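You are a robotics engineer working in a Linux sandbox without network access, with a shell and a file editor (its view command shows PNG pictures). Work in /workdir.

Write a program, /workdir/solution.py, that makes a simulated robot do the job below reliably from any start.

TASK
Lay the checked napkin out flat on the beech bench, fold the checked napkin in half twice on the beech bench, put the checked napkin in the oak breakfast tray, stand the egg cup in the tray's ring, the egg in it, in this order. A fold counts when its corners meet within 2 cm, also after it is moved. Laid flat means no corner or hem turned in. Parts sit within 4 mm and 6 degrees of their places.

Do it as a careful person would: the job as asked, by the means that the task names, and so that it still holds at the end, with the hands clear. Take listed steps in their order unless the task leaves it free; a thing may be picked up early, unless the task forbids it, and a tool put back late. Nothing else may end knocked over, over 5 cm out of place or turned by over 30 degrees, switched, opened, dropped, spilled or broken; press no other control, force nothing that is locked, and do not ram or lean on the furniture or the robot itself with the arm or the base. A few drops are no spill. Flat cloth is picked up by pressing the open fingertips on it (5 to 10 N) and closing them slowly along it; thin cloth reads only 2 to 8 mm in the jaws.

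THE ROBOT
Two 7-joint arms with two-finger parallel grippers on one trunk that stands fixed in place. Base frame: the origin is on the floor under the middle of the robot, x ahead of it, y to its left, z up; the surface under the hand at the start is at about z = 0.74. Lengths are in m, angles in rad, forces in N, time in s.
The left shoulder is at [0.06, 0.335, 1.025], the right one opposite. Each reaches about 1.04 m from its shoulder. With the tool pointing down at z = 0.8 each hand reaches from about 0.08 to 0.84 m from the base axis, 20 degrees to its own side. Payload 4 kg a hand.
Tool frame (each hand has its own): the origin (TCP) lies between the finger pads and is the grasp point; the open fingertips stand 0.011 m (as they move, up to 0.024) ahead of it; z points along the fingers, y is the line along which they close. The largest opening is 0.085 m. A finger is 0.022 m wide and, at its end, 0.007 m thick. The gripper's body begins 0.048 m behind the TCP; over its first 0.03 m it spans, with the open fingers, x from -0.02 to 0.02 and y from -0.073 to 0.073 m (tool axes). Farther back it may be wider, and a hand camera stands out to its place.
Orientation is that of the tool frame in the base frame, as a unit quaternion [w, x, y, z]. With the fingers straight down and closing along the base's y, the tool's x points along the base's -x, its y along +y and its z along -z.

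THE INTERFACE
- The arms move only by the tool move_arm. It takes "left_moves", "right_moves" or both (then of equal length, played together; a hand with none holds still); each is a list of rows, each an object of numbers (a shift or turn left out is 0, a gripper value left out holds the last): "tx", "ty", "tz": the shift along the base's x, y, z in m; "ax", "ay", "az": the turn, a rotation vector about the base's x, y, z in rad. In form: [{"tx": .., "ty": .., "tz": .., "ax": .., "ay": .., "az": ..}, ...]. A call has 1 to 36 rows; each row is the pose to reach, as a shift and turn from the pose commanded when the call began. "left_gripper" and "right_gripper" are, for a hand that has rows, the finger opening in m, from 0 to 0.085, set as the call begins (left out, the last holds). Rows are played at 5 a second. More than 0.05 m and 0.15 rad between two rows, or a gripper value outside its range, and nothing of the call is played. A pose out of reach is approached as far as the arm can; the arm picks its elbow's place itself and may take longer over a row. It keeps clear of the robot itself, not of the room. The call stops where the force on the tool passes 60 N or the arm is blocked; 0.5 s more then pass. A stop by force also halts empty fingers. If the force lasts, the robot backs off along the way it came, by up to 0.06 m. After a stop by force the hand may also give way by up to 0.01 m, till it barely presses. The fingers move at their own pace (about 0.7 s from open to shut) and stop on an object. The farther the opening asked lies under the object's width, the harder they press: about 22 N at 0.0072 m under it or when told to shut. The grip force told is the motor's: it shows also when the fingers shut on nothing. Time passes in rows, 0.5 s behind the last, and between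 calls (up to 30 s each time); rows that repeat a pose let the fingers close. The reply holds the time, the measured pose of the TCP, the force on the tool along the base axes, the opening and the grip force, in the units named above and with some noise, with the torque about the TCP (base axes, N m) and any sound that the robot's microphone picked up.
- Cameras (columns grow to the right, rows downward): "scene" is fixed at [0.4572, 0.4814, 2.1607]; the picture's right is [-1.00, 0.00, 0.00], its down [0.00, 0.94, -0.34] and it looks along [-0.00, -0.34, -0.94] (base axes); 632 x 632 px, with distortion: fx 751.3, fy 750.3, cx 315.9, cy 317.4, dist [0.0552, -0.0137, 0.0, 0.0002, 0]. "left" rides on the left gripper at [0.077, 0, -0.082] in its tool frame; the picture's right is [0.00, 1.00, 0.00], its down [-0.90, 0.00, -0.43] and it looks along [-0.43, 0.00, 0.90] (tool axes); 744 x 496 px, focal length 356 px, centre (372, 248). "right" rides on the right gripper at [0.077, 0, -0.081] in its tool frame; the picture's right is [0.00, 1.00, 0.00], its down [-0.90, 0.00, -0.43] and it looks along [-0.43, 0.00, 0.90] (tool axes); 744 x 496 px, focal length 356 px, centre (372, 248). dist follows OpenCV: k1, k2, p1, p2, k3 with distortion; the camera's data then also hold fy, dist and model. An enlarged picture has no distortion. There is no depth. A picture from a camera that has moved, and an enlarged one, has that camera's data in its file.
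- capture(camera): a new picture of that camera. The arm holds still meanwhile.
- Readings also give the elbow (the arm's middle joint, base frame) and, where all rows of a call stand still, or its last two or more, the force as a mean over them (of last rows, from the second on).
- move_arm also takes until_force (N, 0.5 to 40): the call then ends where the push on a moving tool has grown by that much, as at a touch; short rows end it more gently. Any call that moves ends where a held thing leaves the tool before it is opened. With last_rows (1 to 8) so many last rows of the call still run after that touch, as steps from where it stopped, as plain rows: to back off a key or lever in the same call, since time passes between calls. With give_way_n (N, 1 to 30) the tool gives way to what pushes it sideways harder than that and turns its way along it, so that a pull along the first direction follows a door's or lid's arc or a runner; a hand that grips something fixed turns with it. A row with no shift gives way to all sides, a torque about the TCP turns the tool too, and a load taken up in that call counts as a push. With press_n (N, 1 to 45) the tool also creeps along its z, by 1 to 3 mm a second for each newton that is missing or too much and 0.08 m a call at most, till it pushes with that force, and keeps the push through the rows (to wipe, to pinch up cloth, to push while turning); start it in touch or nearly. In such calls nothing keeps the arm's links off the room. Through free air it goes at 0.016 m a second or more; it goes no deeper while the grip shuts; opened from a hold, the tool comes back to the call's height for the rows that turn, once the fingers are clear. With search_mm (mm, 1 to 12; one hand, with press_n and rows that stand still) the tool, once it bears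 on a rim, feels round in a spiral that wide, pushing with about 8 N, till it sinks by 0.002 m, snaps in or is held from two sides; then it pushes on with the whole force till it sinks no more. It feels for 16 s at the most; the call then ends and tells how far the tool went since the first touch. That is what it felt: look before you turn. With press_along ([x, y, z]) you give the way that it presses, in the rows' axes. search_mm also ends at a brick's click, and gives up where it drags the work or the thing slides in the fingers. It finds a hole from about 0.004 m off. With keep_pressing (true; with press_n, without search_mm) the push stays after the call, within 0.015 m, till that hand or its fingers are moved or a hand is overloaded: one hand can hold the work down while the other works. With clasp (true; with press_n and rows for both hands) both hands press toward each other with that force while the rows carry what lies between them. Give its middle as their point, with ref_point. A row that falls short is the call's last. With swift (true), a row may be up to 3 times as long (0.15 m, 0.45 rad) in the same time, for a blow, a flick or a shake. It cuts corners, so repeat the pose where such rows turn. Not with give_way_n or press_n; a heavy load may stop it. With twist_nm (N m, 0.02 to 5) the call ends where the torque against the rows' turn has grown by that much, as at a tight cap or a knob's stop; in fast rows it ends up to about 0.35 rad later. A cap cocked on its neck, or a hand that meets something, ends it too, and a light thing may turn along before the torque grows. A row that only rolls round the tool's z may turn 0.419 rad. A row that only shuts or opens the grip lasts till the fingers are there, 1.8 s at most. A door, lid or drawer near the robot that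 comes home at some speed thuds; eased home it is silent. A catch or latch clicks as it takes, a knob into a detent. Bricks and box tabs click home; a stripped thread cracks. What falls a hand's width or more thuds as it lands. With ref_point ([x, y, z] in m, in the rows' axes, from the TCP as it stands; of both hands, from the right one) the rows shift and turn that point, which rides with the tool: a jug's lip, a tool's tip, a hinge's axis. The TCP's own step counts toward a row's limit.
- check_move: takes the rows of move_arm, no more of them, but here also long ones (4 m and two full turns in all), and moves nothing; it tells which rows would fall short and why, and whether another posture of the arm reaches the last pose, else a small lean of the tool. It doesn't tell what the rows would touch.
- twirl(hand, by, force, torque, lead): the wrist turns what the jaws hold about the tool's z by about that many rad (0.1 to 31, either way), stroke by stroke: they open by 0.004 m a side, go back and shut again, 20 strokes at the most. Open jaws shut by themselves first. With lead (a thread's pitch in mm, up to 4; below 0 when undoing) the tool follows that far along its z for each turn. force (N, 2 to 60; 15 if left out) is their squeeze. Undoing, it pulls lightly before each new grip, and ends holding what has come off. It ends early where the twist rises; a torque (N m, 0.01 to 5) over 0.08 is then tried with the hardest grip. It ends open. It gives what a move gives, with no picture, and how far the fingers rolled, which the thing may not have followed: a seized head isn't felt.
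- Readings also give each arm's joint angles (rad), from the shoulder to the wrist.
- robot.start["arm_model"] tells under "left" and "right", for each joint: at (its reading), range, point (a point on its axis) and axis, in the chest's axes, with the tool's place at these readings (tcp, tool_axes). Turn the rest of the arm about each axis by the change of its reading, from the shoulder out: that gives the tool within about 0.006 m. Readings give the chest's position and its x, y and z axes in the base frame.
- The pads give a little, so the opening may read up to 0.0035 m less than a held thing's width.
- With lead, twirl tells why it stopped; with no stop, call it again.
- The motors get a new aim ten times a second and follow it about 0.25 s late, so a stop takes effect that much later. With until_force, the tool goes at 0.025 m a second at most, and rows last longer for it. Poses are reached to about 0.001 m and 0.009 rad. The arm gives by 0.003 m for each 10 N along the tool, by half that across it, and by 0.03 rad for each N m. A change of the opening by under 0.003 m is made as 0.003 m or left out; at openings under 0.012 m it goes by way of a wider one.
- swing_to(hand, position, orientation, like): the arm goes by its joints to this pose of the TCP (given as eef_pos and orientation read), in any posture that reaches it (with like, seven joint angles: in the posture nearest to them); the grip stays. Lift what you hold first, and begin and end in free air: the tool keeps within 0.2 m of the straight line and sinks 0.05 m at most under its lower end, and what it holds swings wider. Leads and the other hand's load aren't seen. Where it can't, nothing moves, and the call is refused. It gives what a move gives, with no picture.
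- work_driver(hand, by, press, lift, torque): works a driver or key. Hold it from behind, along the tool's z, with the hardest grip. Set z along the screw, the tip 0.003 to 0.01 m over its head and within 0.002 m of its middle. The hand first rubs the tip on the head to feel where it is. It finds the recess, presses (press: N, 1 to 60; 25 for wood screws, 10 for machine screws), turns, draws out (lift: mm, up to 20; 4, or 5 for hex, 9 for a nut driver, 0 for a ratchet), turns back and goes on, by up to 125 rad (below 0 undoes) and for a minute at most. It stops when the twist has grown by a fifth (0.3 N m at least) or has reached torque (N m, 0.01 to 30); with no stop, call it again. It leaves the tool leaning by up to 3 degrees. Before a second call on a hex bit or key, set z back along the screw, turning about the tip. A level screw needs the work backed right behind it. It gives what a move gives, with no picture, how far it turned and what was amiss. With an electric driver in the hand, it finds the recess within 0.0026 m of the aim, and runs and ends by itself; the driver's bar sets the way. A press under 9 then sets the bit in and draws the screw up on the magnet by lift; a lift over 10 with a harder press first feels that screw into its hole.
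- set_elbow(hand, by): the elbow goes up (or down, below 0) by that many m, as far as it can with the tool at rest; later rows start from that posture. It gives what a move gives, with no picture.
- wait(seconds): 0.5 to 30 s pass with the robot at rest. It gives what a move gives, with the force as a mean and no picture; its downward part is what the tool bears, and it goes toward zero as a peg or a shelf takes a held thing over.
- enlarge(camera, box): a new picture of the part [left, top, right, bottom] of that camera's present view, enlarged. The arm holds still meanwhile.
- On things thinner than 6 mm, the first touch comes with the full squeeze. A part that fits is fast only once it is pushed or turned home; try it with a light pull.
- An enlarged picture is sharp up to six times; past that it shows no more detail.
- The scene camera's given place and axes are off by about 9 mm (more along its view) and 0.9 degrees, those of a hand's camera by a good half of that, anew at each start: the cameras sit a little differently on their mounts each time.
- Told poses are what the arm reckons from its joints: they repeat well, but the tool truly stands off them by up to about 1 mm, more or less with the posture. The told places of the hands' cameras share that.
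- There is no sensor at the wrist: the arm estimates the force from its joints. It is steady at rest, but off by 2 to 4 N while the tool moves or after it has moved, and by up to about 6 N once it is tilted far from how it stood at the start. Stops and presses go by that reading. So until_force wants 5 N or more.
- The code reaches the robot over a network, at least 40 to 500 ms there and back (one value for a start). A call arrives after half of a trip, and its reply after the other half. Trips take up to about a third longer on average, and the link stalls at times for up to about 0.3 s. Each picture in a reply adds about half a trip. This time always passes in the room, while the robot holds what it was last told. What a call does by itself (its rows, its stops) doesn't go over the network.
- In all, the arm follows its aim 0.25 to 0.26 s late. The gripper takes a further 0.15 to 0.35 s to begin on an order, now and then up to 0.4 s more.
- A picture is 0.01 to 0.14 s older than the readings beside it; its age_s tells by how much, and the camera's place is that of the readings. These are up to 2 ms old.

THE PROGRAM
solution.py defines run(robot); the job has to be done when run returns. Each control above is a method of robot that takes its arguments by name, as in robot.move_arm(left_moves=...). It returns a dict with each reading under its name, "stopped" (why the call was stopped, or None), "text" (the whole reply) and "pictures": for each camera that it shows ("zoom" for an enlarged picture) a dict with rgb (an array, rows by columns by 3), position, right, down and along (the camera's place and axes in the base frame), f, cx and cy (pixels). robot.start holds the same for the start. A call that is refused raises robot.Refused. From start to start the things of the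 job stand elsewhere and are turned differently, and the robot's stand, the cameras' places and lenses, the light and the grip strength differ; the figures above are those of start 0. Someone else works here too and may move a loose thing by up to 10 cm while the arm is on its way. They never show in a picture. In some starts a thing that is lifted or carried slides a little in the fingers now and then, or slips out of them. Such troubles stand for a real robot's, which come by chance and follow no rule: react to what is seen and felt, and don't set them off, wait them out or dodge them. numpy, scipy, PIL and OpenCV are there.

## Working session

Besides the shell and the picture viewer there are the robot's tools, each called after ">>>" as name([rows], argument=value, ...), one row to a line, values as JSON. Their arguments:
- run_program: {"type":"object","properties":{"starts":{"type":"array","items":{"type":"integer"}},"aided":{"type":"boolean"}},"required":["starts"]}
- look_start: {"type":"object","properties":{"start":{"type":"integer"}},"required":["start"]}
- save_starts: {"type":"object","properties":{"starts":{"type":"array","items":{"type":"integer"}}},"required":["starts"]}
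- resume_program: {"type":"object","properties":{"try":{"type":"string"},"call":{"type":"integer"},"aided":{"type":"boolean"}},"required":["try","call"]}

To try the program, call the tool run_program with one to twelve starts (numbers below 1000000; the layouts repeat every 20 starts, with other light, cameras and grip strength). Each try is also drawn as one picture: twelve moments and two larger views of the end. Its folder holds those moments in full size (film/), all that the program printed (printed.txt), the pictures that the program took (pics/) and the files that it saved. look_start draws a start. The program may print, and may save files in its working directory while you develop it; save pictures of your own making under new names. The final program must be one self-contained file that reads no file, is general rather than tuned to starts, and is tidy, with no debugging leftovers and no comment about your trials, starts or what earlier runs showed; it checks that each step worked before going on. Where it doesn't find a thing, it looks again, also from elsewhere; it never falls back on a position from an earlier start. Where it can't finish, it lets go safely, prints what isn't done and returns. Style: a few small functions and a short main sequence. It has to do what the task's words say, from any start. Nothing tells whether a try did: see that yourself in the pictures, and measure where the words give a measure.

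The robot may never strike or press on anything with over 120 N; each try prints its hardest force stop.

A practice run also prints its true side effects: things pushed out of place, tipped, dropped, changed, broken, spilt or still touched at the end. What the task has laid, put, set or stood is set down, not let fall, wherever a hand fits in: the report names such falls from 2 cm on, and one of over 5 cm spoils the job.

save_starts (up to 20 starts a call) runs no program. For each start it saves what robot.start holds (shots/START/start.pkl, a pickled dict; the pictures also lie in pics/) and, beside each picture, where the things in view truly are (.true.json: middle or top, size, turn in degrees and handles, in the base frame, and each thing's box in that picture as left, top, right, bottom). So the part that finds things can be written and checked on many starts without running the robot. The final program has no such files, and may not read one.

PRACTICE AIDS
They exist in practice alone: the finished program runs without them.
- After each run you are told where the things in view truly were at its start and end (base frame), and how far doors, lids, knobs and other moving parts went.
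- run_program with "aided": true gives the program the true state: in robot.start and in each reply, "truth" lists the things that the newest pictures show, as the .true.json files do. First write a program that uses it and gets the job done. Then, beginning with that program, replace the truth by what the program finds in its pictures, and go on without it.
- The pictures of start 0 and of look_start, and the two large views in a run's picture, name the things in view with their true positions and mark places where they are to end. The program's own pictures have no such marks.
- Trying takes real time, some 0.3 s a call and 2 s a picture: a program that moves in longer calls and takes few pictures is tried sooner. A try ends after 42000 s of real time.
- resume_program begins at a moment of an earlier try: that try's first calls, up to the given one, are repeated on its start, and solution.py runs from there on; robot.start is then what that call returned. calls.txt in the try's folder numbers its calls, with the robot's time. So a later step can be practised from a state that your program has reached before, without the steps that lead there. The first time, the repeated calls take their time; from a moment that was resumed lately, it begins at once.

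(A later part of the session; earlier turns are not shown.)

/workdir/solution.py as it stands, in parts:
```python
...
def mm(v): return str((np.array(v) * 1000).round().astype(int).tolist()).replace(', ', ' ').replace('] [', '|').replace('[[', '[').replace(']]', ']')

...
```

```bash
cd /workdir; cat > dev/final.sh <<'EOF'
#!/bin/bash
cd /workdir; cat dev/{p1_vision,p2_arms,p3_napkin,p3_fold,p4_egg,p5_main}.py | grep -v "print(.*mm(" > solution.py; python3 -c "import solution"
EOF
chmod +x dev/final.sh; dev/final.sh; wc -l solution.py; python3 -m pyflakes solution.py; grep -n "print(\|mm(\|open(" solution.py; cat dev/p1_vision.py
```

```text
1328 solution.py
300:            if hemmed and 0.004 < gap < 0.032 and (not tip or not self.lies_open(tip)):
303:    def lies_open(self, tip):
981:            print('spreading the napkin:', trouble)
1151:            print('carrying the napkin:', trouble)
1167:            print('folding the napkin:', trouble)
1307:            print(f'placing the {thing.name}:', trouble)
1326:        print(f'Stopped, as {trouble}. Not done: ' + ', '.join(undone) + '.')
"""Spread and fold the napkin, lay it in the tray, then set the egg cup in its ring and the egg in the cup."""
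from collections import namedtuple
from contextlib import suppress
from itertools import takewhile

import cv2
import numpy as np
from scipy import ndimage
from scipy.optimize import least_squares
from scipy.spatial.transform import Rotation

HANDS = ('left', 'right')
SIDE = {'left': 1, 'right': -1}
BENCH = 0.74                    # height of the bench top
NAPKIN = 0.374                  # side of the napkin as it lies
CHECK = 0.03                    # period of its stripes
HEM = 0.01                      # width of the stripe along each hem
TRAY = np.array([0.32, 0.244, 0.762])      # length and width inside the rim, and the rim's height
TRAY_FLOOR = 0.746
PLACE = 0.038                   # from the tray's middle to that of the part which its ring leaves free
RIM = 0.008                     # thickness of the tray's rim
BOARD = np.array([0.11, 0.2, 0.75])
OPEN = 0.085                    # widest opening of the jaws
TIP = 0.024                     # how far the shut fingertips stand ahead of the TCP


# ---------------------------------------------------------------- geometry

def unit(angle):
    return np.array([np.cos(angle), np.sin(angle)])


def bearing(v):
    return np.arctan2(v[1], v[0])


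def wrap(angle, mid=0.0, period=2 * np.pi):
    return mid + (angle - mid + period / 2) % period - period / 2


def norm(v):
    return np.linalg.norm(v, axis=-1)


def along(v):
    return v / norm(v)[..., None]


def left_of(v):
    return v[..., ::-1] * [-1, 1]


def lifted(xy, z):
    xy = np.asarray(xy, float)
    return np.concatenate([xy, np.broadcast_to(z, xy.shape[:-1])[..., None]], -1)


# ---------------------------------------------------------------- pictures

def axes(pic):
    return np.array([pic['right'], pic['down'], pic['along']])


def project(pic, points):
    q = (points - pic['position']) @ axes(pic).T
    return q[..., :2] / np.maximum(q[..., 2:], 1e-3) * pic['f'] + [pic['cx'], pic['cy']]


def pixels(image, px):
    return ndimage.map_coordinates(image, [px[..., 1] - 0.5, px[..., 0] - 0.5], order=1, mode='nearest')


def remounted(pic, fix):
    """The picture with its camera shifted by fix[:3] and turned by fix[3:], in the camera's own axes."""
    right, down, ahead = Rotation.from_rotvec(fix[3:] @ axes(pic)).apply(axes(pic))
    return dict(pic, position=pic['position'] + fix[:3] @ axes(pic), right=right, down=down, along=ahead)


def mount_error(pic, to_base):
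    """How a hand camera truly sits, from the edges of the open finger pads in its picture."""
    edges = [((0.0111, 0.0438, -0.022), (0.0111, 0.0438, 0.008), (0, 1, 0)),
             ((-0.0111, 0.0425, -0.019), (-0.0111, 0.0425, 0.007), (-1, 0, 0)),
             ((-0.007, 0.0425, 0.011), (0.007, 0.0425, 0.011), (0, 0, 1))]
    model = np.array([np.linspace((a, n), (b, n), 14) * [1, s, 1] for s in (1, -1) for a, b, n in edges])
    points = to_base(model[:, :, 0].reshape(-1, 3))
    px = project(pic, points)
    normal = along(left_of(np.gradient(px.reshape(6, -1, 2), axis=1).reshape(-1, 2)))
    brighter = project(pic, to_base((model[:, :, 0] + 0.001 * model[:, :, 1]).reshape(-1, 3))) - px
    normal *= np.sign(np.sum(normal * brighter, 1))[:, None]
    grey = pic['rgb'].astype(np.float32).mean(-1)
    shifts = np.mgrid[-12:12.1:0.75, -12:12.1:0.75, -24:25:2].reshape(3, -1).T / 1000
    q, n = project(pic, points[::2] - (shifts @ axes(pic))[:, None]), 2.5 * normal[::2]
    soft = cv2.GaussianBlur(np.log(grey + 4), (0, 0), 1.5)
    fix = np.r_[shifts[np.argmax(np.tanh(3 * (pixels(soft, q + n) - pixels(soft, q - n))).mean(1))], 0, 0, 0]
    grey, n = cv2.GaussianBlur(grey, (0, 0), 0.7), normal[:, None]
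    for reach in (4, 2.5):
        q = project(remounted(pic, fix), points)[:, None] + np.arange(-reach, reach, 0.1)[:, None] * n
        found = q[np.arange(len(q)), np.argmax(pixels(grey, q + n) - pixels(grey, q - n), 1)]
        fix = least_squares(lambda f: np.r_[np.sum((project(remounted(pic, f), points) - found) * normal, 1), f[3:] / 0.004],
                            fix, loss='soft_l1', f_scale=0.5, x_scale=1e-3).x
    return fix


def past_fingers(pic, to_base, opening=OPEN):
    """Mask of the pixels that the fingers leave free."""
    free, shut = np.ones(pic['rgb'].shape[:2], np.uint8), 1 - opening / OPEN
    sections = [(0.0125, 0.0125, 0.0415, 0.052), (-0.005, 0.013, 0.0415, 0.059), (-0.04, 0.02, 0.0415, 0.078)]
    for side in (1, -1):
        box = np.array([(s * x, side * (y - 0.0415 * shut), z + 0.013 * shut) for z, x, *ys in sections for y in ys for s in (1, -1)])
        cv2.fillConvexPoly(free, cv2.convexHull(project(pic, to_base(box)).astype(np.int32)), 0)
    free[int(project(pic, to_base(np.array([0.0, 0, -0.018])))[1]):] = 0
    return free


class Top:
    """A picture redrawn as seen from straight above, on the plane at height z: rows run along x, columns along y."""

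    def __init__(self, pic, centre, half, z=BENCH + 0.002, res=0.001):
        self.res, self.origin = res, np.asarray(centre[:2]) - half
        n = int(2 * half / res)
        px = project(pic, lifted(self.xy(np.mgrid[:n, :n].transpose(1, 2, 0)), z)).astype(np.float32) - 0.5
        self.seen = cv2.remap(pic['free'], px, None, cv2.INTER_NEAREST) > 0
        self.seen[[0, -1]] = self.seen[:, [0, -1]] = False
        self.rgb = cv2.remap(np.ascontiguousarray(pic['rgb']), px, None, cv2.INTER_LINEAR, borderMode=cv2.BORDER_REPLICATE)
        self.log = np.log(cv2.GaussianBlur(self.rgb.astype(np.float32), (0, 0), 0.8) + 4)
        r, g, b = self.log.transpose(2, 0, 1)
        self.red, self.tan, self.light = r - g, g - b, (r + g + b) / 3

    def xy(self, ij):
        return self.origin + np.asarray(ij) * self.res

    def at(self, image, xy):
        ij = (xy - self.origin) / self.res
        return ndimage.map_coordinates(image.astype(np.float32), [ij[..., 0], ij[..., 1]], order=1, mode='nearest')


def blur(image, sigma):
    return cv2.GaussianBlur(image.astype(np.float32), (0, 0), sigma)


def disc(radius):
    return cv2.getStructuringElement(cv2.MORPH_ELLIPSE, (2 * max(1, round(radius)) + 1,) * 2)


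def grow(mask, radius):
    return cv2.dilate(mask.astype(np.uint8), disc(radius)) > 0


def shrink(mask, radius):
    return cv2.erode(mask.astype(np.uint8), disc(radius)) > 0


def biggest(mask, weight):
    labels, n = ndimage.label(mask)
    return labels == 1 + np.argmax(ndimage.sum(weight, labels, range(1, n + 1))) if n else mask


# ---------------------------------------------------------------- seeing the napkin

Corner = namedtuple('Corner', 'xy back ahead index match')    # back and ahead: its two sides, going anticlockwise
Hem = namedtuple('Hem', 'ends ways sense tip mate')           # a stretch from a corner on, its ways run anticlockwise


def napkin_mask(top):
    mm = 0.001 / top.res
    lit = top.seen & (top.light > 3.2)
    if not lit.any():
        return None
    redder = top.red - top.tan
    checks = lit & (redder > max(0.5, np.percentile(redder[lit], 20) + 0.6)) & (top.red > 0.55)
    checks = grow(shrink(checks, 1.5 * mm), 1.5 * mm)
    near = biggest(grow(checks, 24 * mm), checks)
    checks &= near
    if checks.sum() < 400 * mm * mm:
        return None
    core = shrink(grow(checks, 24 * mm), 25 * mm)
    cloth = np.median(top.tan[core])
    around = grow(near, 15 * mm) & ~near & top.seen & (top.tan > cloth + 0.12)
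    wood = np.median(top.tan[around]) if around.any() else cloth + 0.3
    sure = near & top.seen & (blur(top.tan, 1.5 * mm) < cloth + 0.25 * (wood - cloth)) | core
    sure = biggest(grow(shrink(sure, 2 * mm), 2 * mm), checks)
    rim = grow(sure, 8 * mm) & ~grow(sure, 3 * mm) & top.seen
    wood = (blur(np.minimum(top.tan, wood) * rim, 8 * mm) + 0.01 * wood) / (blur(rim, 8 * mm) + 0.01)
    mask = grow(sure, 6 * mm) & top.seen & (top.tan < (cloth + wood) / 2) | shrink(sure, 2 * mm)
    white, red = np.percentile(redder[core], (10, 90))
    dyed = redder > white + 0.2 * (red - white)
    bright = top.light * blur(core, 12 * mm) > blur((top.light - 0.12) * core, 12 * mm)
    plain = grow(shrink(mask & (bright | dyed), mm), mm)
    mask = mask & shrink(grow(plain, 12 * mm), 11 * mm) | grow(checks, 3 * mm) & dyed & top.seen
    mask &= grow(shrink(mask, 2 * mm), 3 * mm)
    return ndimage.binary_fill_holes(biggest(mask, checks))


def outline(top, mask):
    """The mask's border, anticlockwise, one point a millimetre."""
    c = max(cv2.findContours(mask.astype(np.uint8), cv2.RETR_EXTERNAL, cv2.CHAIN_APPROX_NONE)[0], key=len)[:, 0, ::-1]
    c = ndimage.gaussian_filter1d(top.xy(c), 1.5, axis=0, mode='wrap')
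    if np.sum(left_of(c) * np.roll(c, -1, 0)) < 0:
        c = c[::-1]
    c = c - 0.5 * top.res * left_of(along(np.roll(c, -2, 0) - np.roll(c, 2, 0) + 1e-9))
    c = np.vstack([c, c[:1]])
    s = np.r_[0, np.cumsum(norm(np.diff(c, axis=0)))]
    return np.stack([np.interp(np.arange(0, s[-1], 0.001), s, k) for k in c.T], 1)


def stripes(depth):
    """The pattern at a depth from a hem: 1 in the hem's own colour, -1 in the other."""
    return np.clip(2 * np.sin((HEM - depth) * 2 * np.pi / CHECK), -1, 1)


def standard(v):
    v = v - v.mean(-1, keepdims=True)
    return v / (norm(v)[..., None] + 1e-6)


def meeting(first, second):
    """Where the lines through two rows of points meet, and the direction of each row."""
    a, b = (along(np.polyfit(np.arange(len(row)), row, 1)[0]) for row in (first, second))
    lengths = np.linalg.lstsq(np.stack([a, -b], 1), second.mean(0) - first.mean(0), rcond=None)[0]
    return first.mean(0) + lengths[0] * a, a, b


class Cloth:
    """The napkin in one picture: its outline, its corners and its stripes."""

    def __init__(self, top, mask):
        self.top, self.mask, self.dye = top, mask, np.exp(-top.red)
        self.edge = outline(top, mask)
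        self.centre = (self.edge.min(0) + self.edge.max(0)) / 2
        self.whole = top.seen[grow(mask, 10)].all()
        self.area = mask.sum() * top.res ** 2
        n = len(self.edge)
        back, ahead = along(np.roll(self.edge, 30, 0) - self.edge), along(np.roll(self.edge, -30, 0) - self.edge)
        bend = np.where(np.sum(left_of(ahead) * back, 1) > 0, np.sum(back * ahead, 1), -1)
        tips = [i for i in range(n) if bend[i] > -0.65 and bend[i] == bend[np.arange(i - 25, i + 26) % n].max()]
        in_sight = shrink(top.seen, 7)
        self.tips = [self.corner_at(i) for i in tips if top.at(in_sight, self.piece(i - 30, i + 30)).all()]
        self.way = along(ndimage.gaussian_filter1d(self.edge, 12, axis=0, order=1, mode='wrap'))
        depth = np.arange(0.002, 0.033, 0.001)
        band = top.at(self.dye, self.edge[:, None] + depth[:, None] * left_of(self.way)[:, None])
        self.hemlike = standard(ndimage.uniform_filter1d(band, 30, axis=0, mode='wrap')) @ standard(stripes(depth))

    def piece(self, i, j):
        return self.edge[np.arange(i, j) % len(self.edge)]

    def corner_at(self, i):
        """A tip of the outline, and how well its stripes match those at a true corner."""
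        xy, back, ahead = meeting(self.piece(i - 42, i - 6)[::-1], self.piece(i + 7, i + 43))
        u, v = np.mgrid[0.003:0.048:0.0015, 0.003:0.048:0.0015].reshape(2, -1)
        grid = xy + u[:, None] * back + v[:, None] * ahead
        if norm(xy - self.edge[i]) > 0.012:
            return Corner(self.edge[i], back, ahead, i, 0.0)
        dye = standard(self.top.at(self.dye, grid))
        return Corner(xy, back, ahead, i, np.sqrt(2) * min(abs(dye @ standard(stripes(d))) for d in (u, v)))

    def promise(self, tip):
        """How likely a tip is a free corner: true to the pattern, crisp and far out."""
        offsets = [(self.piece(tip.index + i, tip.index + i + 35) - tip.xy) @ left_of(side) for i, side in ((-35, tip.back), (0, tip.ahead))]
        return tip.match - min(0.5, 250 * np.sqrt(np.mean(np.square(offsets)))) + 12 * norm(tip.xy - self.edge.mean(0))

    def hem_match(self, a, b):
        """How well the stripes along the outline from corner a to corner b match a hem, at the worst place."""
        match = self.hemlike[np.arange(a.index + 30, a.index + (b.index - a.index) % len(self.edge) - 30) % len(self.edge)]
        return max(match.min(), -match.max()) if len(match) > 70 else 0.0

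    def hems(self):
        """The long stretches of hem that run straight from a tip."""
        found = []
        for tip in self.tips:
            for sense, side in ((1, tip.ahead), (-1, tip.back)):
                i = (tip.index + sense * np.arange(40, 345)) % len(self.edge)
                match = self.hemlike[i] * np.sign(self.hemlike[i[0]])
                n = np.argmin(np.r_[(match > 0.3) & (sense * self.way[i] @ side > 0.8), False])
                if n < 190 or match[:n].mean() < 0.62:
                    continue
                ways = self.way[i[0]], self.way[i[n - 15]]
                end = self.edge[i[n - 1]] + 0.015 * sense * ways[1]
                mate = self.tip_near(end, 0.03) if n > 280 else None
                found.append(Hem((tip.xy, mate.xy if mate else end), ways, sense, tip, mate))
        return found

    def four_tips(self, facing=0.0):
        """The tips at the corners of the box; None if one is lacking."""
        tips = [self.tip_near(xy, 0.05) for xy in self.box(facing)]
        return tips if all(tips) else None

    def box(self, facing=0.0):
        """The corners of the least rectangle round the outline, anticlockwise from the near left one."""
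        box = cv2.boxPoints(cv2.minAreaRect(self.edge.astype(np.float32))).astype(float)
        return np.array(sorted(box, key=lambda xy: wrap(bearing(xy - box.mean(0)) - facing, 1.5 * np.pi)))

    def ears(self):
        """The corners that are turned in between two straight hems: where each belongs, and the way out through it."""
        for xy in self.box():
            i = np.argmin(abs((self.edge - xy) @ left_of(along(xy - self.centre))) + 0.5 * norm(self.edge - xy))
            sides = [(i + sense * np.arange(30, 90)) % len(self.edge) for sense in (-1, 1)]
            corner, back, ahead = meeting(*self.edge[sides])
            tip, gap = self.tip_near(corner, 0.015), norm(self.edge - corner).min()
            hemmed = abs(back @ ahead) < 0.2 and abs(self.hemlike[sides].mean(1)).min() > 0.6
            if hemmed and 0.004 < gap < 0.032 and (not tip or not self.lies_open(tip)):
                yield corner, -along(back + ahead)

    def lies_open(self, tip):
        return tip.match > 0.6 and -0.2 < tip.back @ tip.ahead < 0.26 and norm(self.edge - tip.xy).min() < 0.0065

    def extent(self):
        """How far the dyed stripes reach along and across those of the top layer."""
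        redder = self.top.red - self.top.tan
        white, red = np.percentile(redder[shrink(self.mask, 10)], (10, 90))
        dyed = grow(shrink(self.mask & (redder > white + 0.17 * (red - white)), 1.5), 1.5)
        return np.ptp(self.top.xy(np.argwhere(dyed)) @ self.weave(), axis=0)

    def weave(self):
        """The two directions of the top layer's stripes, as columns."""
        gx, gy = np.gradient(blur(self.dye, 2))
        way = unit(np.angle(np.sum((gx + 1j * gy)[shrink(self.mask, 25)] ** 4)) / 4)
        return np.array([way, left_of(way)]).T

    def curled(self):
        """Whether an edge runs aslant the folded napkin's stripes, as where a flap or a free corner is turned over."""
        slopes = np.stack(np.gradient(blur(self.top.light, 0.8)), -1) @ self.weave()
        slant = blur(abs(slopes).min(-1) * shrink(self.mask, 3), 4)
        inside, body = shrink(self.mask, 6), slant[shrink(self.mask, 12)]
        far = norm(self.top.xy(np.argwhere(inside)) - self.box()[1])
        corner, beside = slant[inside][far < 0.045], slant[inside][(far > 0.05) & (far < 0.11)]
        return corner.max(initial=0) > 1.8 * np.percentile(beside, 90) or body.max() > 3 * np.percentile(body, 75)

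    def tail(self, held):
        """The outline's farthest point from `held`; if that is a true corner, also how many mm of hem lead up to it."""
        i = np.argmax(norm(self.edge - held))
        tip = self.tip_near(self.edge[i], 0.02)
        if tip is None or tip.match < 0.8 or abs(tip.back @ tip.ahead) > 0.3:
            return i, 0
        return tip.index, 30 + np.argmin(np.r_[abs(self.hemlike[(tip.index - np.arange(30, 130)) % len(self.edge)]) > 0.45, False])

    def tip_near(self, xy, reach):
        return min((t for t in self.tips if norm(t.xy - xy) < reach), key=lambda t: norm(t.xy - xy), default=None)

    def stripe_phase(self, xy, direction, depths=(0.008, 0.038)):
        """Distance from xy, a point on the outline, along its direction to the nearest middle of a red stripe."""
        s = np.arange(-0.04, 0.0401, 0.001)
        band = xy + s[:, None, None] * direction + np.arange(*depths, 0.001)[:, None] * left_of(direction)
        weight = np.exp(-0.5 * (s / 0.015) ** 2)[:, None] * self.top.at(shrink(self.mask & self.top.seen, 2), band)
        k = np.broadcast_to(2 * np.pi / CHECK * s[:, None], weight.shape)
        rows = np.concatenate([np.stack([np.cos(k), np.sin(k)], -1), np.broadcast_to(np.eye(k.shape[1]), k.shape + k.shape[1:])], -1)
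        root = np.sqrt(weight).ravel()
        c = np.linalg.lstsq(rows.reshape(root.size, -1) * root[:, None], -self.top.at(self.dye, band).ravel() * root, rcond=None)[0]
        return bearing(c) * CHECK / (2 * np.pi)


def see_napkin(pic, centre, half, res=0.001, height=0.002):
    top = Top(pic, centre, half, BENCH + height, res)
    mask = napkin_mask(top)
    return None if mask is None else Cloth(top, mask)


# ---------------------------------------------------------------- seeing the tray and the board

Frame = namedtuple('Frame', 'xy turn match')


def rectangle(size, frame):
    ex = unit(frame.turn)
    return frame.xy + np.array([(1, 1), (-1, 1), (-1, -1), (1, -1)]) * size[:2] / 2 @ np.array([ex, left_of(ex)])


def depth_in(size, frame, xy):
    """How far a point lies inside a rectangle; below 0 outside it."""
    return cv2.pointPolygonTest(rectangle(size, frame).astype(np.float32), tuple(map(float, xy)), True)


def find_rectangle(pic, size, centre, half, step):
    """Where the light steps up (or down, below 0) going out over all four sides of a rectangle of this size."""
    best = Frame(np.asarray(centre, float), 0.0, 0.0)
    for res, turns in ((0.003, np.arange(-0.7, 0.71, 0.035)), (0.001, np.arange(-0.035, 0.036, 0.007))):
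        top = Top(pic, best.xy, half, size[2], res)
        light = np.where(top.seen, top.light, np.nan)
        a, b, n = round(size[0] / 2 / res), round(size[1] / 2 / res), len(light)
        found = []
        for turn in best.turn + turns:
            warp = cv2.getRotationMatrix2D((n / 2, n / 2), -np.degrees(turn), 1)
            gx, gy = np.tanh(np.nan_to_num(np.gradient(cv2.warpAffine(light, warp, (n, n), borderValue=np.nan))) / step)
            gx, gy = ndimage.uniform_filter1d(gx, 2 * b, 1), ndimage.uniform_filter1d(gy, 2 * a, 0)
            score = (gx[2 * a:, b:-b] - gx[:-2 * a, b:-b] + gy[a:-a, 2 * b:] - gy[a:-a, :-2 * b]) / 4
            i, j = (np.unravel_index(np.argmax(score), score.shape) + np.array([a, b]) - n / 2) * res
            found.append(Frame(top.xy(n / 2) + i * unit(turn) + j * left_of(unit(turn)), turn, float(score.max())))
        best, half = max(found, key=lambda f: f.match), max(size[:2]) / 2 + 0.02
    return best


def rim_offset(pic, xy, across):
    """How far from xy, going `across`, the middle of the rim's top lies: a band lighter than both its sides."""
    top = Top(pic, xy, 0.07, TRAY[2], 0.0005)
    offsets = np.arange(-0.01, 0.0101, 0.0005)
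    lines = xy + offsets[:, None, None] * across + np.linspace(-0.04, 0.04, 40)[:, None] * left_of(across)
    steps = [np.subtract(*(top.at(top.light, lines + side * (RIM / 2 + d) * across).mean(1) for d in (-0.001, 0.001))) for side in (1, -1)]
    return offsets[np.argmax(np.tanh(np.divide(steps, 0.15)).sum(0))]


def jut_past(pic, xy, across):
    """How far the napkin's stripes reach from xy on the rim, going `across`."""
    top = Top(pic, xy, 0.07, TRAY[2] + 0.002, 0.0005)
    offsets, s = np.arange(-0.005, 0.04, 0.0005), np.linspace(-CHECK, CHECK, 60, endpoint=False)
    lines = top.at(top.red, xy + offsets[:, None, None] * across + s[:, None] * left_of(across))
    return offsets[np.argmax(abs(lines @ np.exp(2j * np.pi * s / CHECK)) / len(s) < 0.035)]


# ---------------------------------------------------------------- seeing the round things

# level: height of the widest circle over the foot; hue: weights of the red, tan and light by which it stands out;
# hold: height of the fingertips on it; early: how much too soon the hand may be stopped when it is set in its place
Round = namedtuple('Round', 'name radius level hue hold early')
CUP = Round('egg cup', 0.025, 0.042, (-0.5, -0.5, 0), 0.022, 0.004)
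EGG = Round('egg', 0.0215, 0.026, (2, 0.7, 0.15), 0.016, 0.009)
RING = Round('ring', 0.03, 0.01, (-0.6, 0.6, 0.15), None, None)
Circle = namedtuple('Circle', 'xy match')


def find_circle(pic, thing, centre, half, floor):
    """The middle of a round thing that stands at height floor: where its hue steps down all round."""
    for res, gap, step in ((0.0015, 0.003, 0.05), (0.0004, 0.0012, 0.15)):
        top = Top(pic, centre, half + thing.radius + gap, floor + thing.level, res)
        hue = blur(np.dot(np.stack([top.red, top.tan, top.light], -1), thing.hue), 0.0006 / res)
        hue[~top.seen | grow(shrink(top.red - top.tan > 0.45, 0.002 / res), 0.008 / res)] = np.nan
        ways = unit(np.arange(48) * np.pi / 24).T
        steps = (np.subtract(*(np.roll(hue, np.rint(-r / res * way).astype(int), (0, 1)) for r in (thing.radius - gap, thing.radius + gap)))
                 for way in ways)
        edge = int((thing.radius + gap) / res)
        score = sum(np.nan_to_num(np.tanh(s / step)) for s in steps)[edge:-edge, edge:-edge] / len(ways)
        centre = top.xy(np.add(np.unravel_index(np.argmax(score), score.shape), edge))
        match, half = score.max() if res > 0.001 else match, 0.004
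    return Circle(centre, match)
python3.13: No module named pyflakes
```

```bash
cd /workdir; cat dev/p2_arms.py dev/p4_egg.py
```

```text
# ---------------------------------------------------------------- moving the arms

class Trouble(Exception):
    """A step did not go as planned."""


def pose(xy, height, heading=0.0, lean=(0, 0)):
    """Place of the shut fingertips over the bench, bearing of the camera's side, and the fingers' lean to x and y."""
    return np.array([xy[0], xy[1], BENCH + height, heading, *lean], float)


def raised(p, by):
    return p + [0, 0, by, 0, 0, 0]


def moved(p, by):
    return p + [by[0], by[1], 0, 0, 0, 0]


def attitude(p):
    return Rotation.from_rotvec([p[5], -p[4], 0]) * Rotation.from_euler('xz', [np.pi, p[3]])


def behind(p, distance):
    return p[:3] - distance * attitude(p).apply([0, 0, 1])


def shoulder(hand):
    return np.array([0.06, SIDE[hand] * 0.335, 1.025])


def reaches(hand, p, margin=0.0):
    return 0.235 + margin < norm(behind(p, TIP + 0.31) - shoulder(hand)) < 0.71 - margin


def leaned(hand, p, way=None):
    """The pose, with the fingers leaning (only along way, if given) as far as the arm's reach needs."""
    way = along(p[:2] - shoulder(hand)[:2]) if way is None else way
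    tries = (p + [0, 0, 0, 0, *(sign * lean * way)] for lean in np.arange(0, 1.1, 0.02) for sign in (1, -1))
    return next((q for q in tries if reaches(hand, q)), p)


def round_shoulder(hand, a, b):
    """A pose half-way from a to b; where that way passes too near the shoulder, one that leads round it."""
    way = np.linspace(a, b, 21)
    wrists = np.array([behind(p, TIP + 0.31) for p in way]) - shoulder(hand)
    i = np.argmin(norm(wrists))
    return moved(way[i], (0.27 - norm(wrists[i, :2])) * along(wrists[i, :2])) if norm(wrists[i]) < 0.234 else way[10]


def easy(hand, xy, heading, period=2 * np.pi):
    """The heading, as the wrist takes it with the least twist."""
    return wrap(heading, bearing(xy - shoulder(hand)[:2]) - 0.3 * SIDE[hand], period)


def above(xy, height):
    """A pose from which the hand's camera looks down on xy; it keeps back from the wall shelf."""
    x = min(xy[0] - 0.07, 0.5)
    return pose((x, xy[1]), height, 0, (0.28 + (xy[0] - 0.07 - x) / (height + 0.15), 0))


def parked(hand):
    return pose((0.42, SIDE[hand] * 0.48), 0.28)


class Arms:
    """Both arms and their cameras, worked by poses."""

    def __init__(self, robot):
        self.robot, self.reply = robot, robot.start
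        self.aim = {h: self.pose(h) for h in HANDS}
        self.grip = {h: OPEN for h in HANDS}
        self.mount = {h: mount_error(robot.start['pictures'][h], self.to_base(h)) for h in HANDS}
        self.unwind()

    def attitude(self, hand):
        return Rotation.from_quat(np.roll(self.reply[hand + '_orientation'], -1))

    def to_base(self, hand):
        return lambda points: self.attitude(hand).apply(points) + self.reply[hand + '_eef_pos']

    def pose(self, hand):
        down = self.attitude(hand).apply([0, 0, 1])
        p = np.r_[self.to_base(hand)([0, 0, TIP]), 0, np.arccos(np.clip(-down[2], -1, 1)) * unit(bearing(down))]
        forearm = bearing(behind(p, TIP + 0.31) - self.reply[hand + '_elbow'])
        heading = -(attitude(p).inv() * self.attitude(hand)).as_rotvec()[2]
        p[3] = wrap(heading, forearm - SIDE[hand] * self.reply[hand + '_joint angles'][6])
        return p

    def opening(self, hand):
        return self.reply[hand + '_opening']

    def holds(self, hand):
        return self.opening(hand) > self.grip[hand] + (0.0015 if self.grip[hand] else 0.0007)

    def row(self, hand, p):
        shift = behind(p, TIP) - behind(self.aim[hand], TIP)
        turn = (attitude(p) * attitude(self.aim[hand]).inv()).as_rotvec()
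        return dict(zip(('tx', 'ty', 'tz', 'ax', 'ay', 'az'), np.r_[shift, turn].tolist()))

    def play(self, paths, grip=None, **mode):
        if grip is not None:
            self.grip.update({h: float(grip) for h in paths})
            mode.update({h + '_gripper': float(grip) for h in paths})
        for i in range(0, len(next(iter(paths.values()))), 36):
            self.reply = self.robot.move_arm(**{h + '_moves': [self.row(h, p) for p in path[i:i + 36]]
                                                for h, path in paths.items()}, **mode)
            self.aim.update({h: raised(self.pose(h), -0.0003 * mode.get('press_n', 0)) for h in paths})
            if 'until_force' in mode:
                return
            if self.reply['stopped']:
                raise Trouble(self.reply['stopped'])
            for hand, path in paths.items():
                goal = path[:i + 36][-1]
                if 'press_n' not in mode and norm(self.aim[hand][:3] - goal[:3]) > 0.012 + 0.25 * (goal[2] - BENCH):
                    raise Trouble('a hand fell short of its place')

    def go(self, goals, grip=None, step=0.045, rest=0, **mode):
        """Move each hand named in goals in straight lines through its poses."""
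        ways = {h: np.array([self.aim[h]] + [leaned(h, p) for p in np.atleast_2d(g)]) for h, g in goals.items()}
        legs = np.diff(list(ways.values()), axis=1)
        turning = abs(legs[..., 3]) + norm(legs[..., 4:])
        rows = np.maximum((norm(legs[..., :3]) + TIP * norm(legs[..., 4:])) / step, turning / 0.145).max(0)
        marks = np.r_[0, np.cumsum(np.maximum(1, np.ceil(rows)))]
        times = np.arange(1, marks[-1] + 1 + rest)
        self.play({h: np.stack([np.interp(times, marks, k) for k in way.T], 1) for h, way in ways.items()}, grip, **mode)

    def still(self, hands, rows=1, grip=None, **mode):
        self.play({h: [self.aim[h]] * rows for h in hands}, grip, **mode)

    def lift(self, hands, by, grip=None, step=0.025):
        self.go({h: raised(self.aim[h], by) for h in hands}, grip, step)

    def travel(self, goals, grip=OPEN):
        """Go through free air: rise first, keep off the shoulder, and come down only at the end."""
        def route(hand, start, goal):
            level = max(min(start[2], goal[2]), BENCH + 0.1)
            a, b = (raised(p, max(0, level - p[2])) for p in (start, goal))
            return [a, round_shoulder(hand, a, b), b, goal]
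        self.go({h: route(h, self.aim[h], p) for h, p in goals.items()}, grip, rest=1)

    def swing(self, hand, p):
        """Go to a pose by the joints, into the usual posture."""
        like = [-0.15, 0.3, -0.5, 1.55, 0.15, 1.33, -SIDE[hand] * p[3] - 0.3]
        try:
            self.reply = self.robot.swing_to(hand=hand, position=behind(p, TIP).tolist(), like=list(map(float, like)),
                                             orientation=np.roll(attitude(p).as_quat(), 1).tolist())
        except self.robot.Refused as refusal:
            raise Trouble(str(refusal))
        self.aim[hand] = self.pose(hand)

    def unwind(self):
        """With the hands in free air, park each arm whose upper joints have wound away from the usual posture."""
        for hand in HANDS:
            if not -1.9 < self.reply[hand + '_joint angles'][2] < 0 or abs(self.reply[hand + '_joint angles'][0]) > 1.6:
                self.swing(hand, parked(hand))

    def park(self, hands):
        """Open these hands and take them out of the way, by the joints where straight lines will not do."""
        for hand in sorted(hands, key=lambda h: -self.aim[h][2]):
            try:
                self.still([hand], 1, max(0.04, self.grip[hand]))
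                self.lift([hand], 0.05)
                self.travel({hand: parked(hand)})
            except Trouble:
                self.swing(hand, parked(hand))

    def look(self, hand):
        pic = remounted(self.robot.capture(camera=hand)['pictures'][hand], self.mount[hand])
        return dict(pic, free=past_fingers(pic, self.to_base(hand), self.opening(hand)))

    def look_at(self, xy, height, hand=None):
        """A picture of a place on the bench, with the other hand out of the way."""
        hand = hand or ('left' if xy[1] > 0.02 else 'right')
        self.travel({h: above(xy, height) if h == hand else parked(h) for h in HANDS})
        pic = self.look(hand)
        self.unwind()
        return pic


# ---------------------------------------------------------------- the egg cup and the egg

CLEAR = 0.072                   # height over the bench at which a carried thing's foot clears the egg
SEEN = 0.8                      # match from which a circle is believed
IN_CUP = TRAY_FLOOR + 0.02      # height of the egg's foot in the cup


def floor_at(site, xy):
    return BOARD[2] if depth_in(BOARD, site.board, xy) > -0.003 else TRAY_FLOOR if depth_in(TRAY, site.tray, xy) > 0 else BENCH


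def search(arms, site, thing, guess):
    """Roughly where a round thing stands; where it is not near the guess, the rest of the bench is looked over."""
    for xy in (guess, site.board.xy, site.middle, site.tray.xy, site.board.xy + (0.2, 0), site.board.xy + (0, -0.15)):
        seen = find_circle(arms.look_at(xy, 0.24), thing, xy, 0.2, floor_at(site, xy))
        if seen.match > SEEN:
            return seen.xy
    raise Trouble(f'the {thing.name} is not in sight')


def standing_back(p):
    """The pose from which the camera looks nearly straight down on what is under p."""
    return moved(p, -(0.055 + 0.04 * norm(p[4:])) * unit(p[3]))


def stance(hand, xy, lean):
    """A pose over xy with this lean, from which the hand can look and go down; None if it has none."""
    for heading in bearing(xy - shoulder(hand)[:2]) + SIDE[hand] * np.array([0, -0.5, 0.5, -1, 1, -1.5]):
        p = pose(xy, CLEAR + 0.028, heading, lean * unit(heading))
        if all(reaches(hand, q, 0.012) for q in (p, raised(p, -CLEAR), standing_back(p))):
            return p


def carrier(start, goal):
    """The hand that can carry a thing upright from start to goal with the least lean, and that lean."""
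    for lean in np.arange(0, 0.8, 0.03):
        for hand in HANDS:
            if all(stance(hand, xy, lean) is not None for xy in (start, goal)):
                return hand, lean
    raise Trouble('no hand reaches both places')


def sight(arms, hand, p, thing, floor):
    """Where a round thing near p stands, as seen from straight above."""
    for _ in range(3):
        arms.travel({hand: standing_back(p)}, None)
        seen = find_circle(arms.look(hand), thing, p[:2], 0.11, floor)
        if seen.match < SEEN:
            break
        if norm(seen.xy - p[:2]) < 0.015:
            return seen.xy
        p = np.r_[seen.xy, p[2:]]
    raise Trouble(f'the {thing.name} is not where it was')


def stands_at(arms, hand, p, thing, floor):
    arms.travel({hand: standing_back(p)}, None)
    seen = find_circle(arms.look(hand), thing, p[:2], 0.012, floor)
    return seen.match > 0.55 and norm(seen.xy - p[:2]) < 0.006


def grasp(arms, site, hand, p, thing):
    """Take the thing near p and lift it; gives the height of the fingertips over its foot."""
    arms.travel({h: standing_back(p) if h == hand else parked(h) for h in HANDS})
    xy = sight(arms, hand, p, thing, floor_at(site, p[:2]))
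    floor, hold, width = floor_at(site, xy), thing.hold + 0.011 * norm(p[4:]), 2 * thing.radius
    low = np.r_[xy, floor + hold, p[3:]]
    if not reaches(hand, low):
        raise Trouble(f'the {thing.name} was moved')
    arms.go({hand: np.r_[xy, p[2:]]}, width + 0.021, rest=2)
    arms.go({hand: low}, until_force=9)
    seen = find_circle(arms.look(hand), thing, xy, 0.03, floor)
    if norm(arms.aim[hand][:3] - low[:3]) > 0.005 or seen.match < 0.4 or norm(seen.xy - xy) > 0.007:
        raise Trouble(f'the {thing.name} is not between the fingers')
    arms.go({hand: low}, width + 0.008)
    arms.still([hand], 3, width - 0.008)
    arms.go({hand: [raised(low, 0.02), raised(low, BENCH + CLEAR - floor)]}, step=0.02)
    if not arms.holds(hand):
        raise Trouble(f'the {thing.name} is not in the hand')
    return hold


def lower(arms, hand, xy, height, early):
    """Lower the held thing at xy until it is borne; tells whether the fingertips came within `early` of that height."""
    low = np.r_[xy, height, arms.aim[hand][3:]]
    arms.go({hand: [np.r_[xy, arms.aim[hand][2:]], raised(low, 0.028)]}, step=0.02, rest=2)
    for force in (5, 6, 8):
        arms.go({hand: raised(low, -0.01)}, step=0.003, until_force=force)
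        if arms.aim[hand][2] < height + early:
            return True
    return False


def let_go(arms, hand):
    width = arms.opening(hand)
    for more in (0.004, 0.018):
        arms.still([hand], 2, min(OPEN, width + more))
    arms.lift([hand], 0.08)


def set_aside(arms, site):
    """Bring the hands up, and stand what one of them holds at the free place. Gives that place, if one did."""
    arms.go({h: raised(p, max(0, BENCH + 0.1 - p[2])) for h, p in arms.aim.items()}, step=0.025)
    xy = site.middle - (0.08, 0)
    for hand in filter(arms.holds, HANDS):
        arms.travel({hand: np.r_[xy, arms.aim[hand][2:]]}, None)
        lower(arms, hand, xy, BENCH + 0.02, 0.012)
        let_go(arms, hand)
        return xy


def stand_in(arms, site, thing, holder, goal, foot, known=None):
    """Stand the thing in its holder near goal. Gives where the hand let go of it.

    `known` is such a place for the holder itself; it is truer than sight as long as the two agree.
    """
    start = site.board.xy
    for _ in range(6):
        try:
            start = search(arms, site, thing, start)
            hand, lean = carrier(start, goal)
            hold = grasp(arms, site, hand, stance(hand, start, lean), thing)
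            over = stance(hand, goal, lean)
            goal = sight(arms, hand, over, holder, TRAY_FLOOR)
            if not arms.holds(hand):
                raise Trouble(f'the {thing.name} slipped')
            xy = known if known is not None and norm(known - goal) < 0.004 else goal
            if not lower(arms, hand, xy, foot + hold, thing.early):
                raise Trouble(f'the {thing.name} is borne too high')
            placed, start = arms.aim[hand][:2], goal
            let_go(arms, hand)
            if not stands_at(arms, hand, np.r_[goal, over[2:]], thing, foot):
                raise Trouble(f'the {thing.name} does not sit in the {holder.name}')
            return placed
        except Trouble as trouble:
            print(f'placing the {thing.name}:', trouble)
            aside = set_aside(arms, site)
            start = start if aside is None else aside
    raise Trouble(f'the {thing.name} would not go into the {holder.name}')
```

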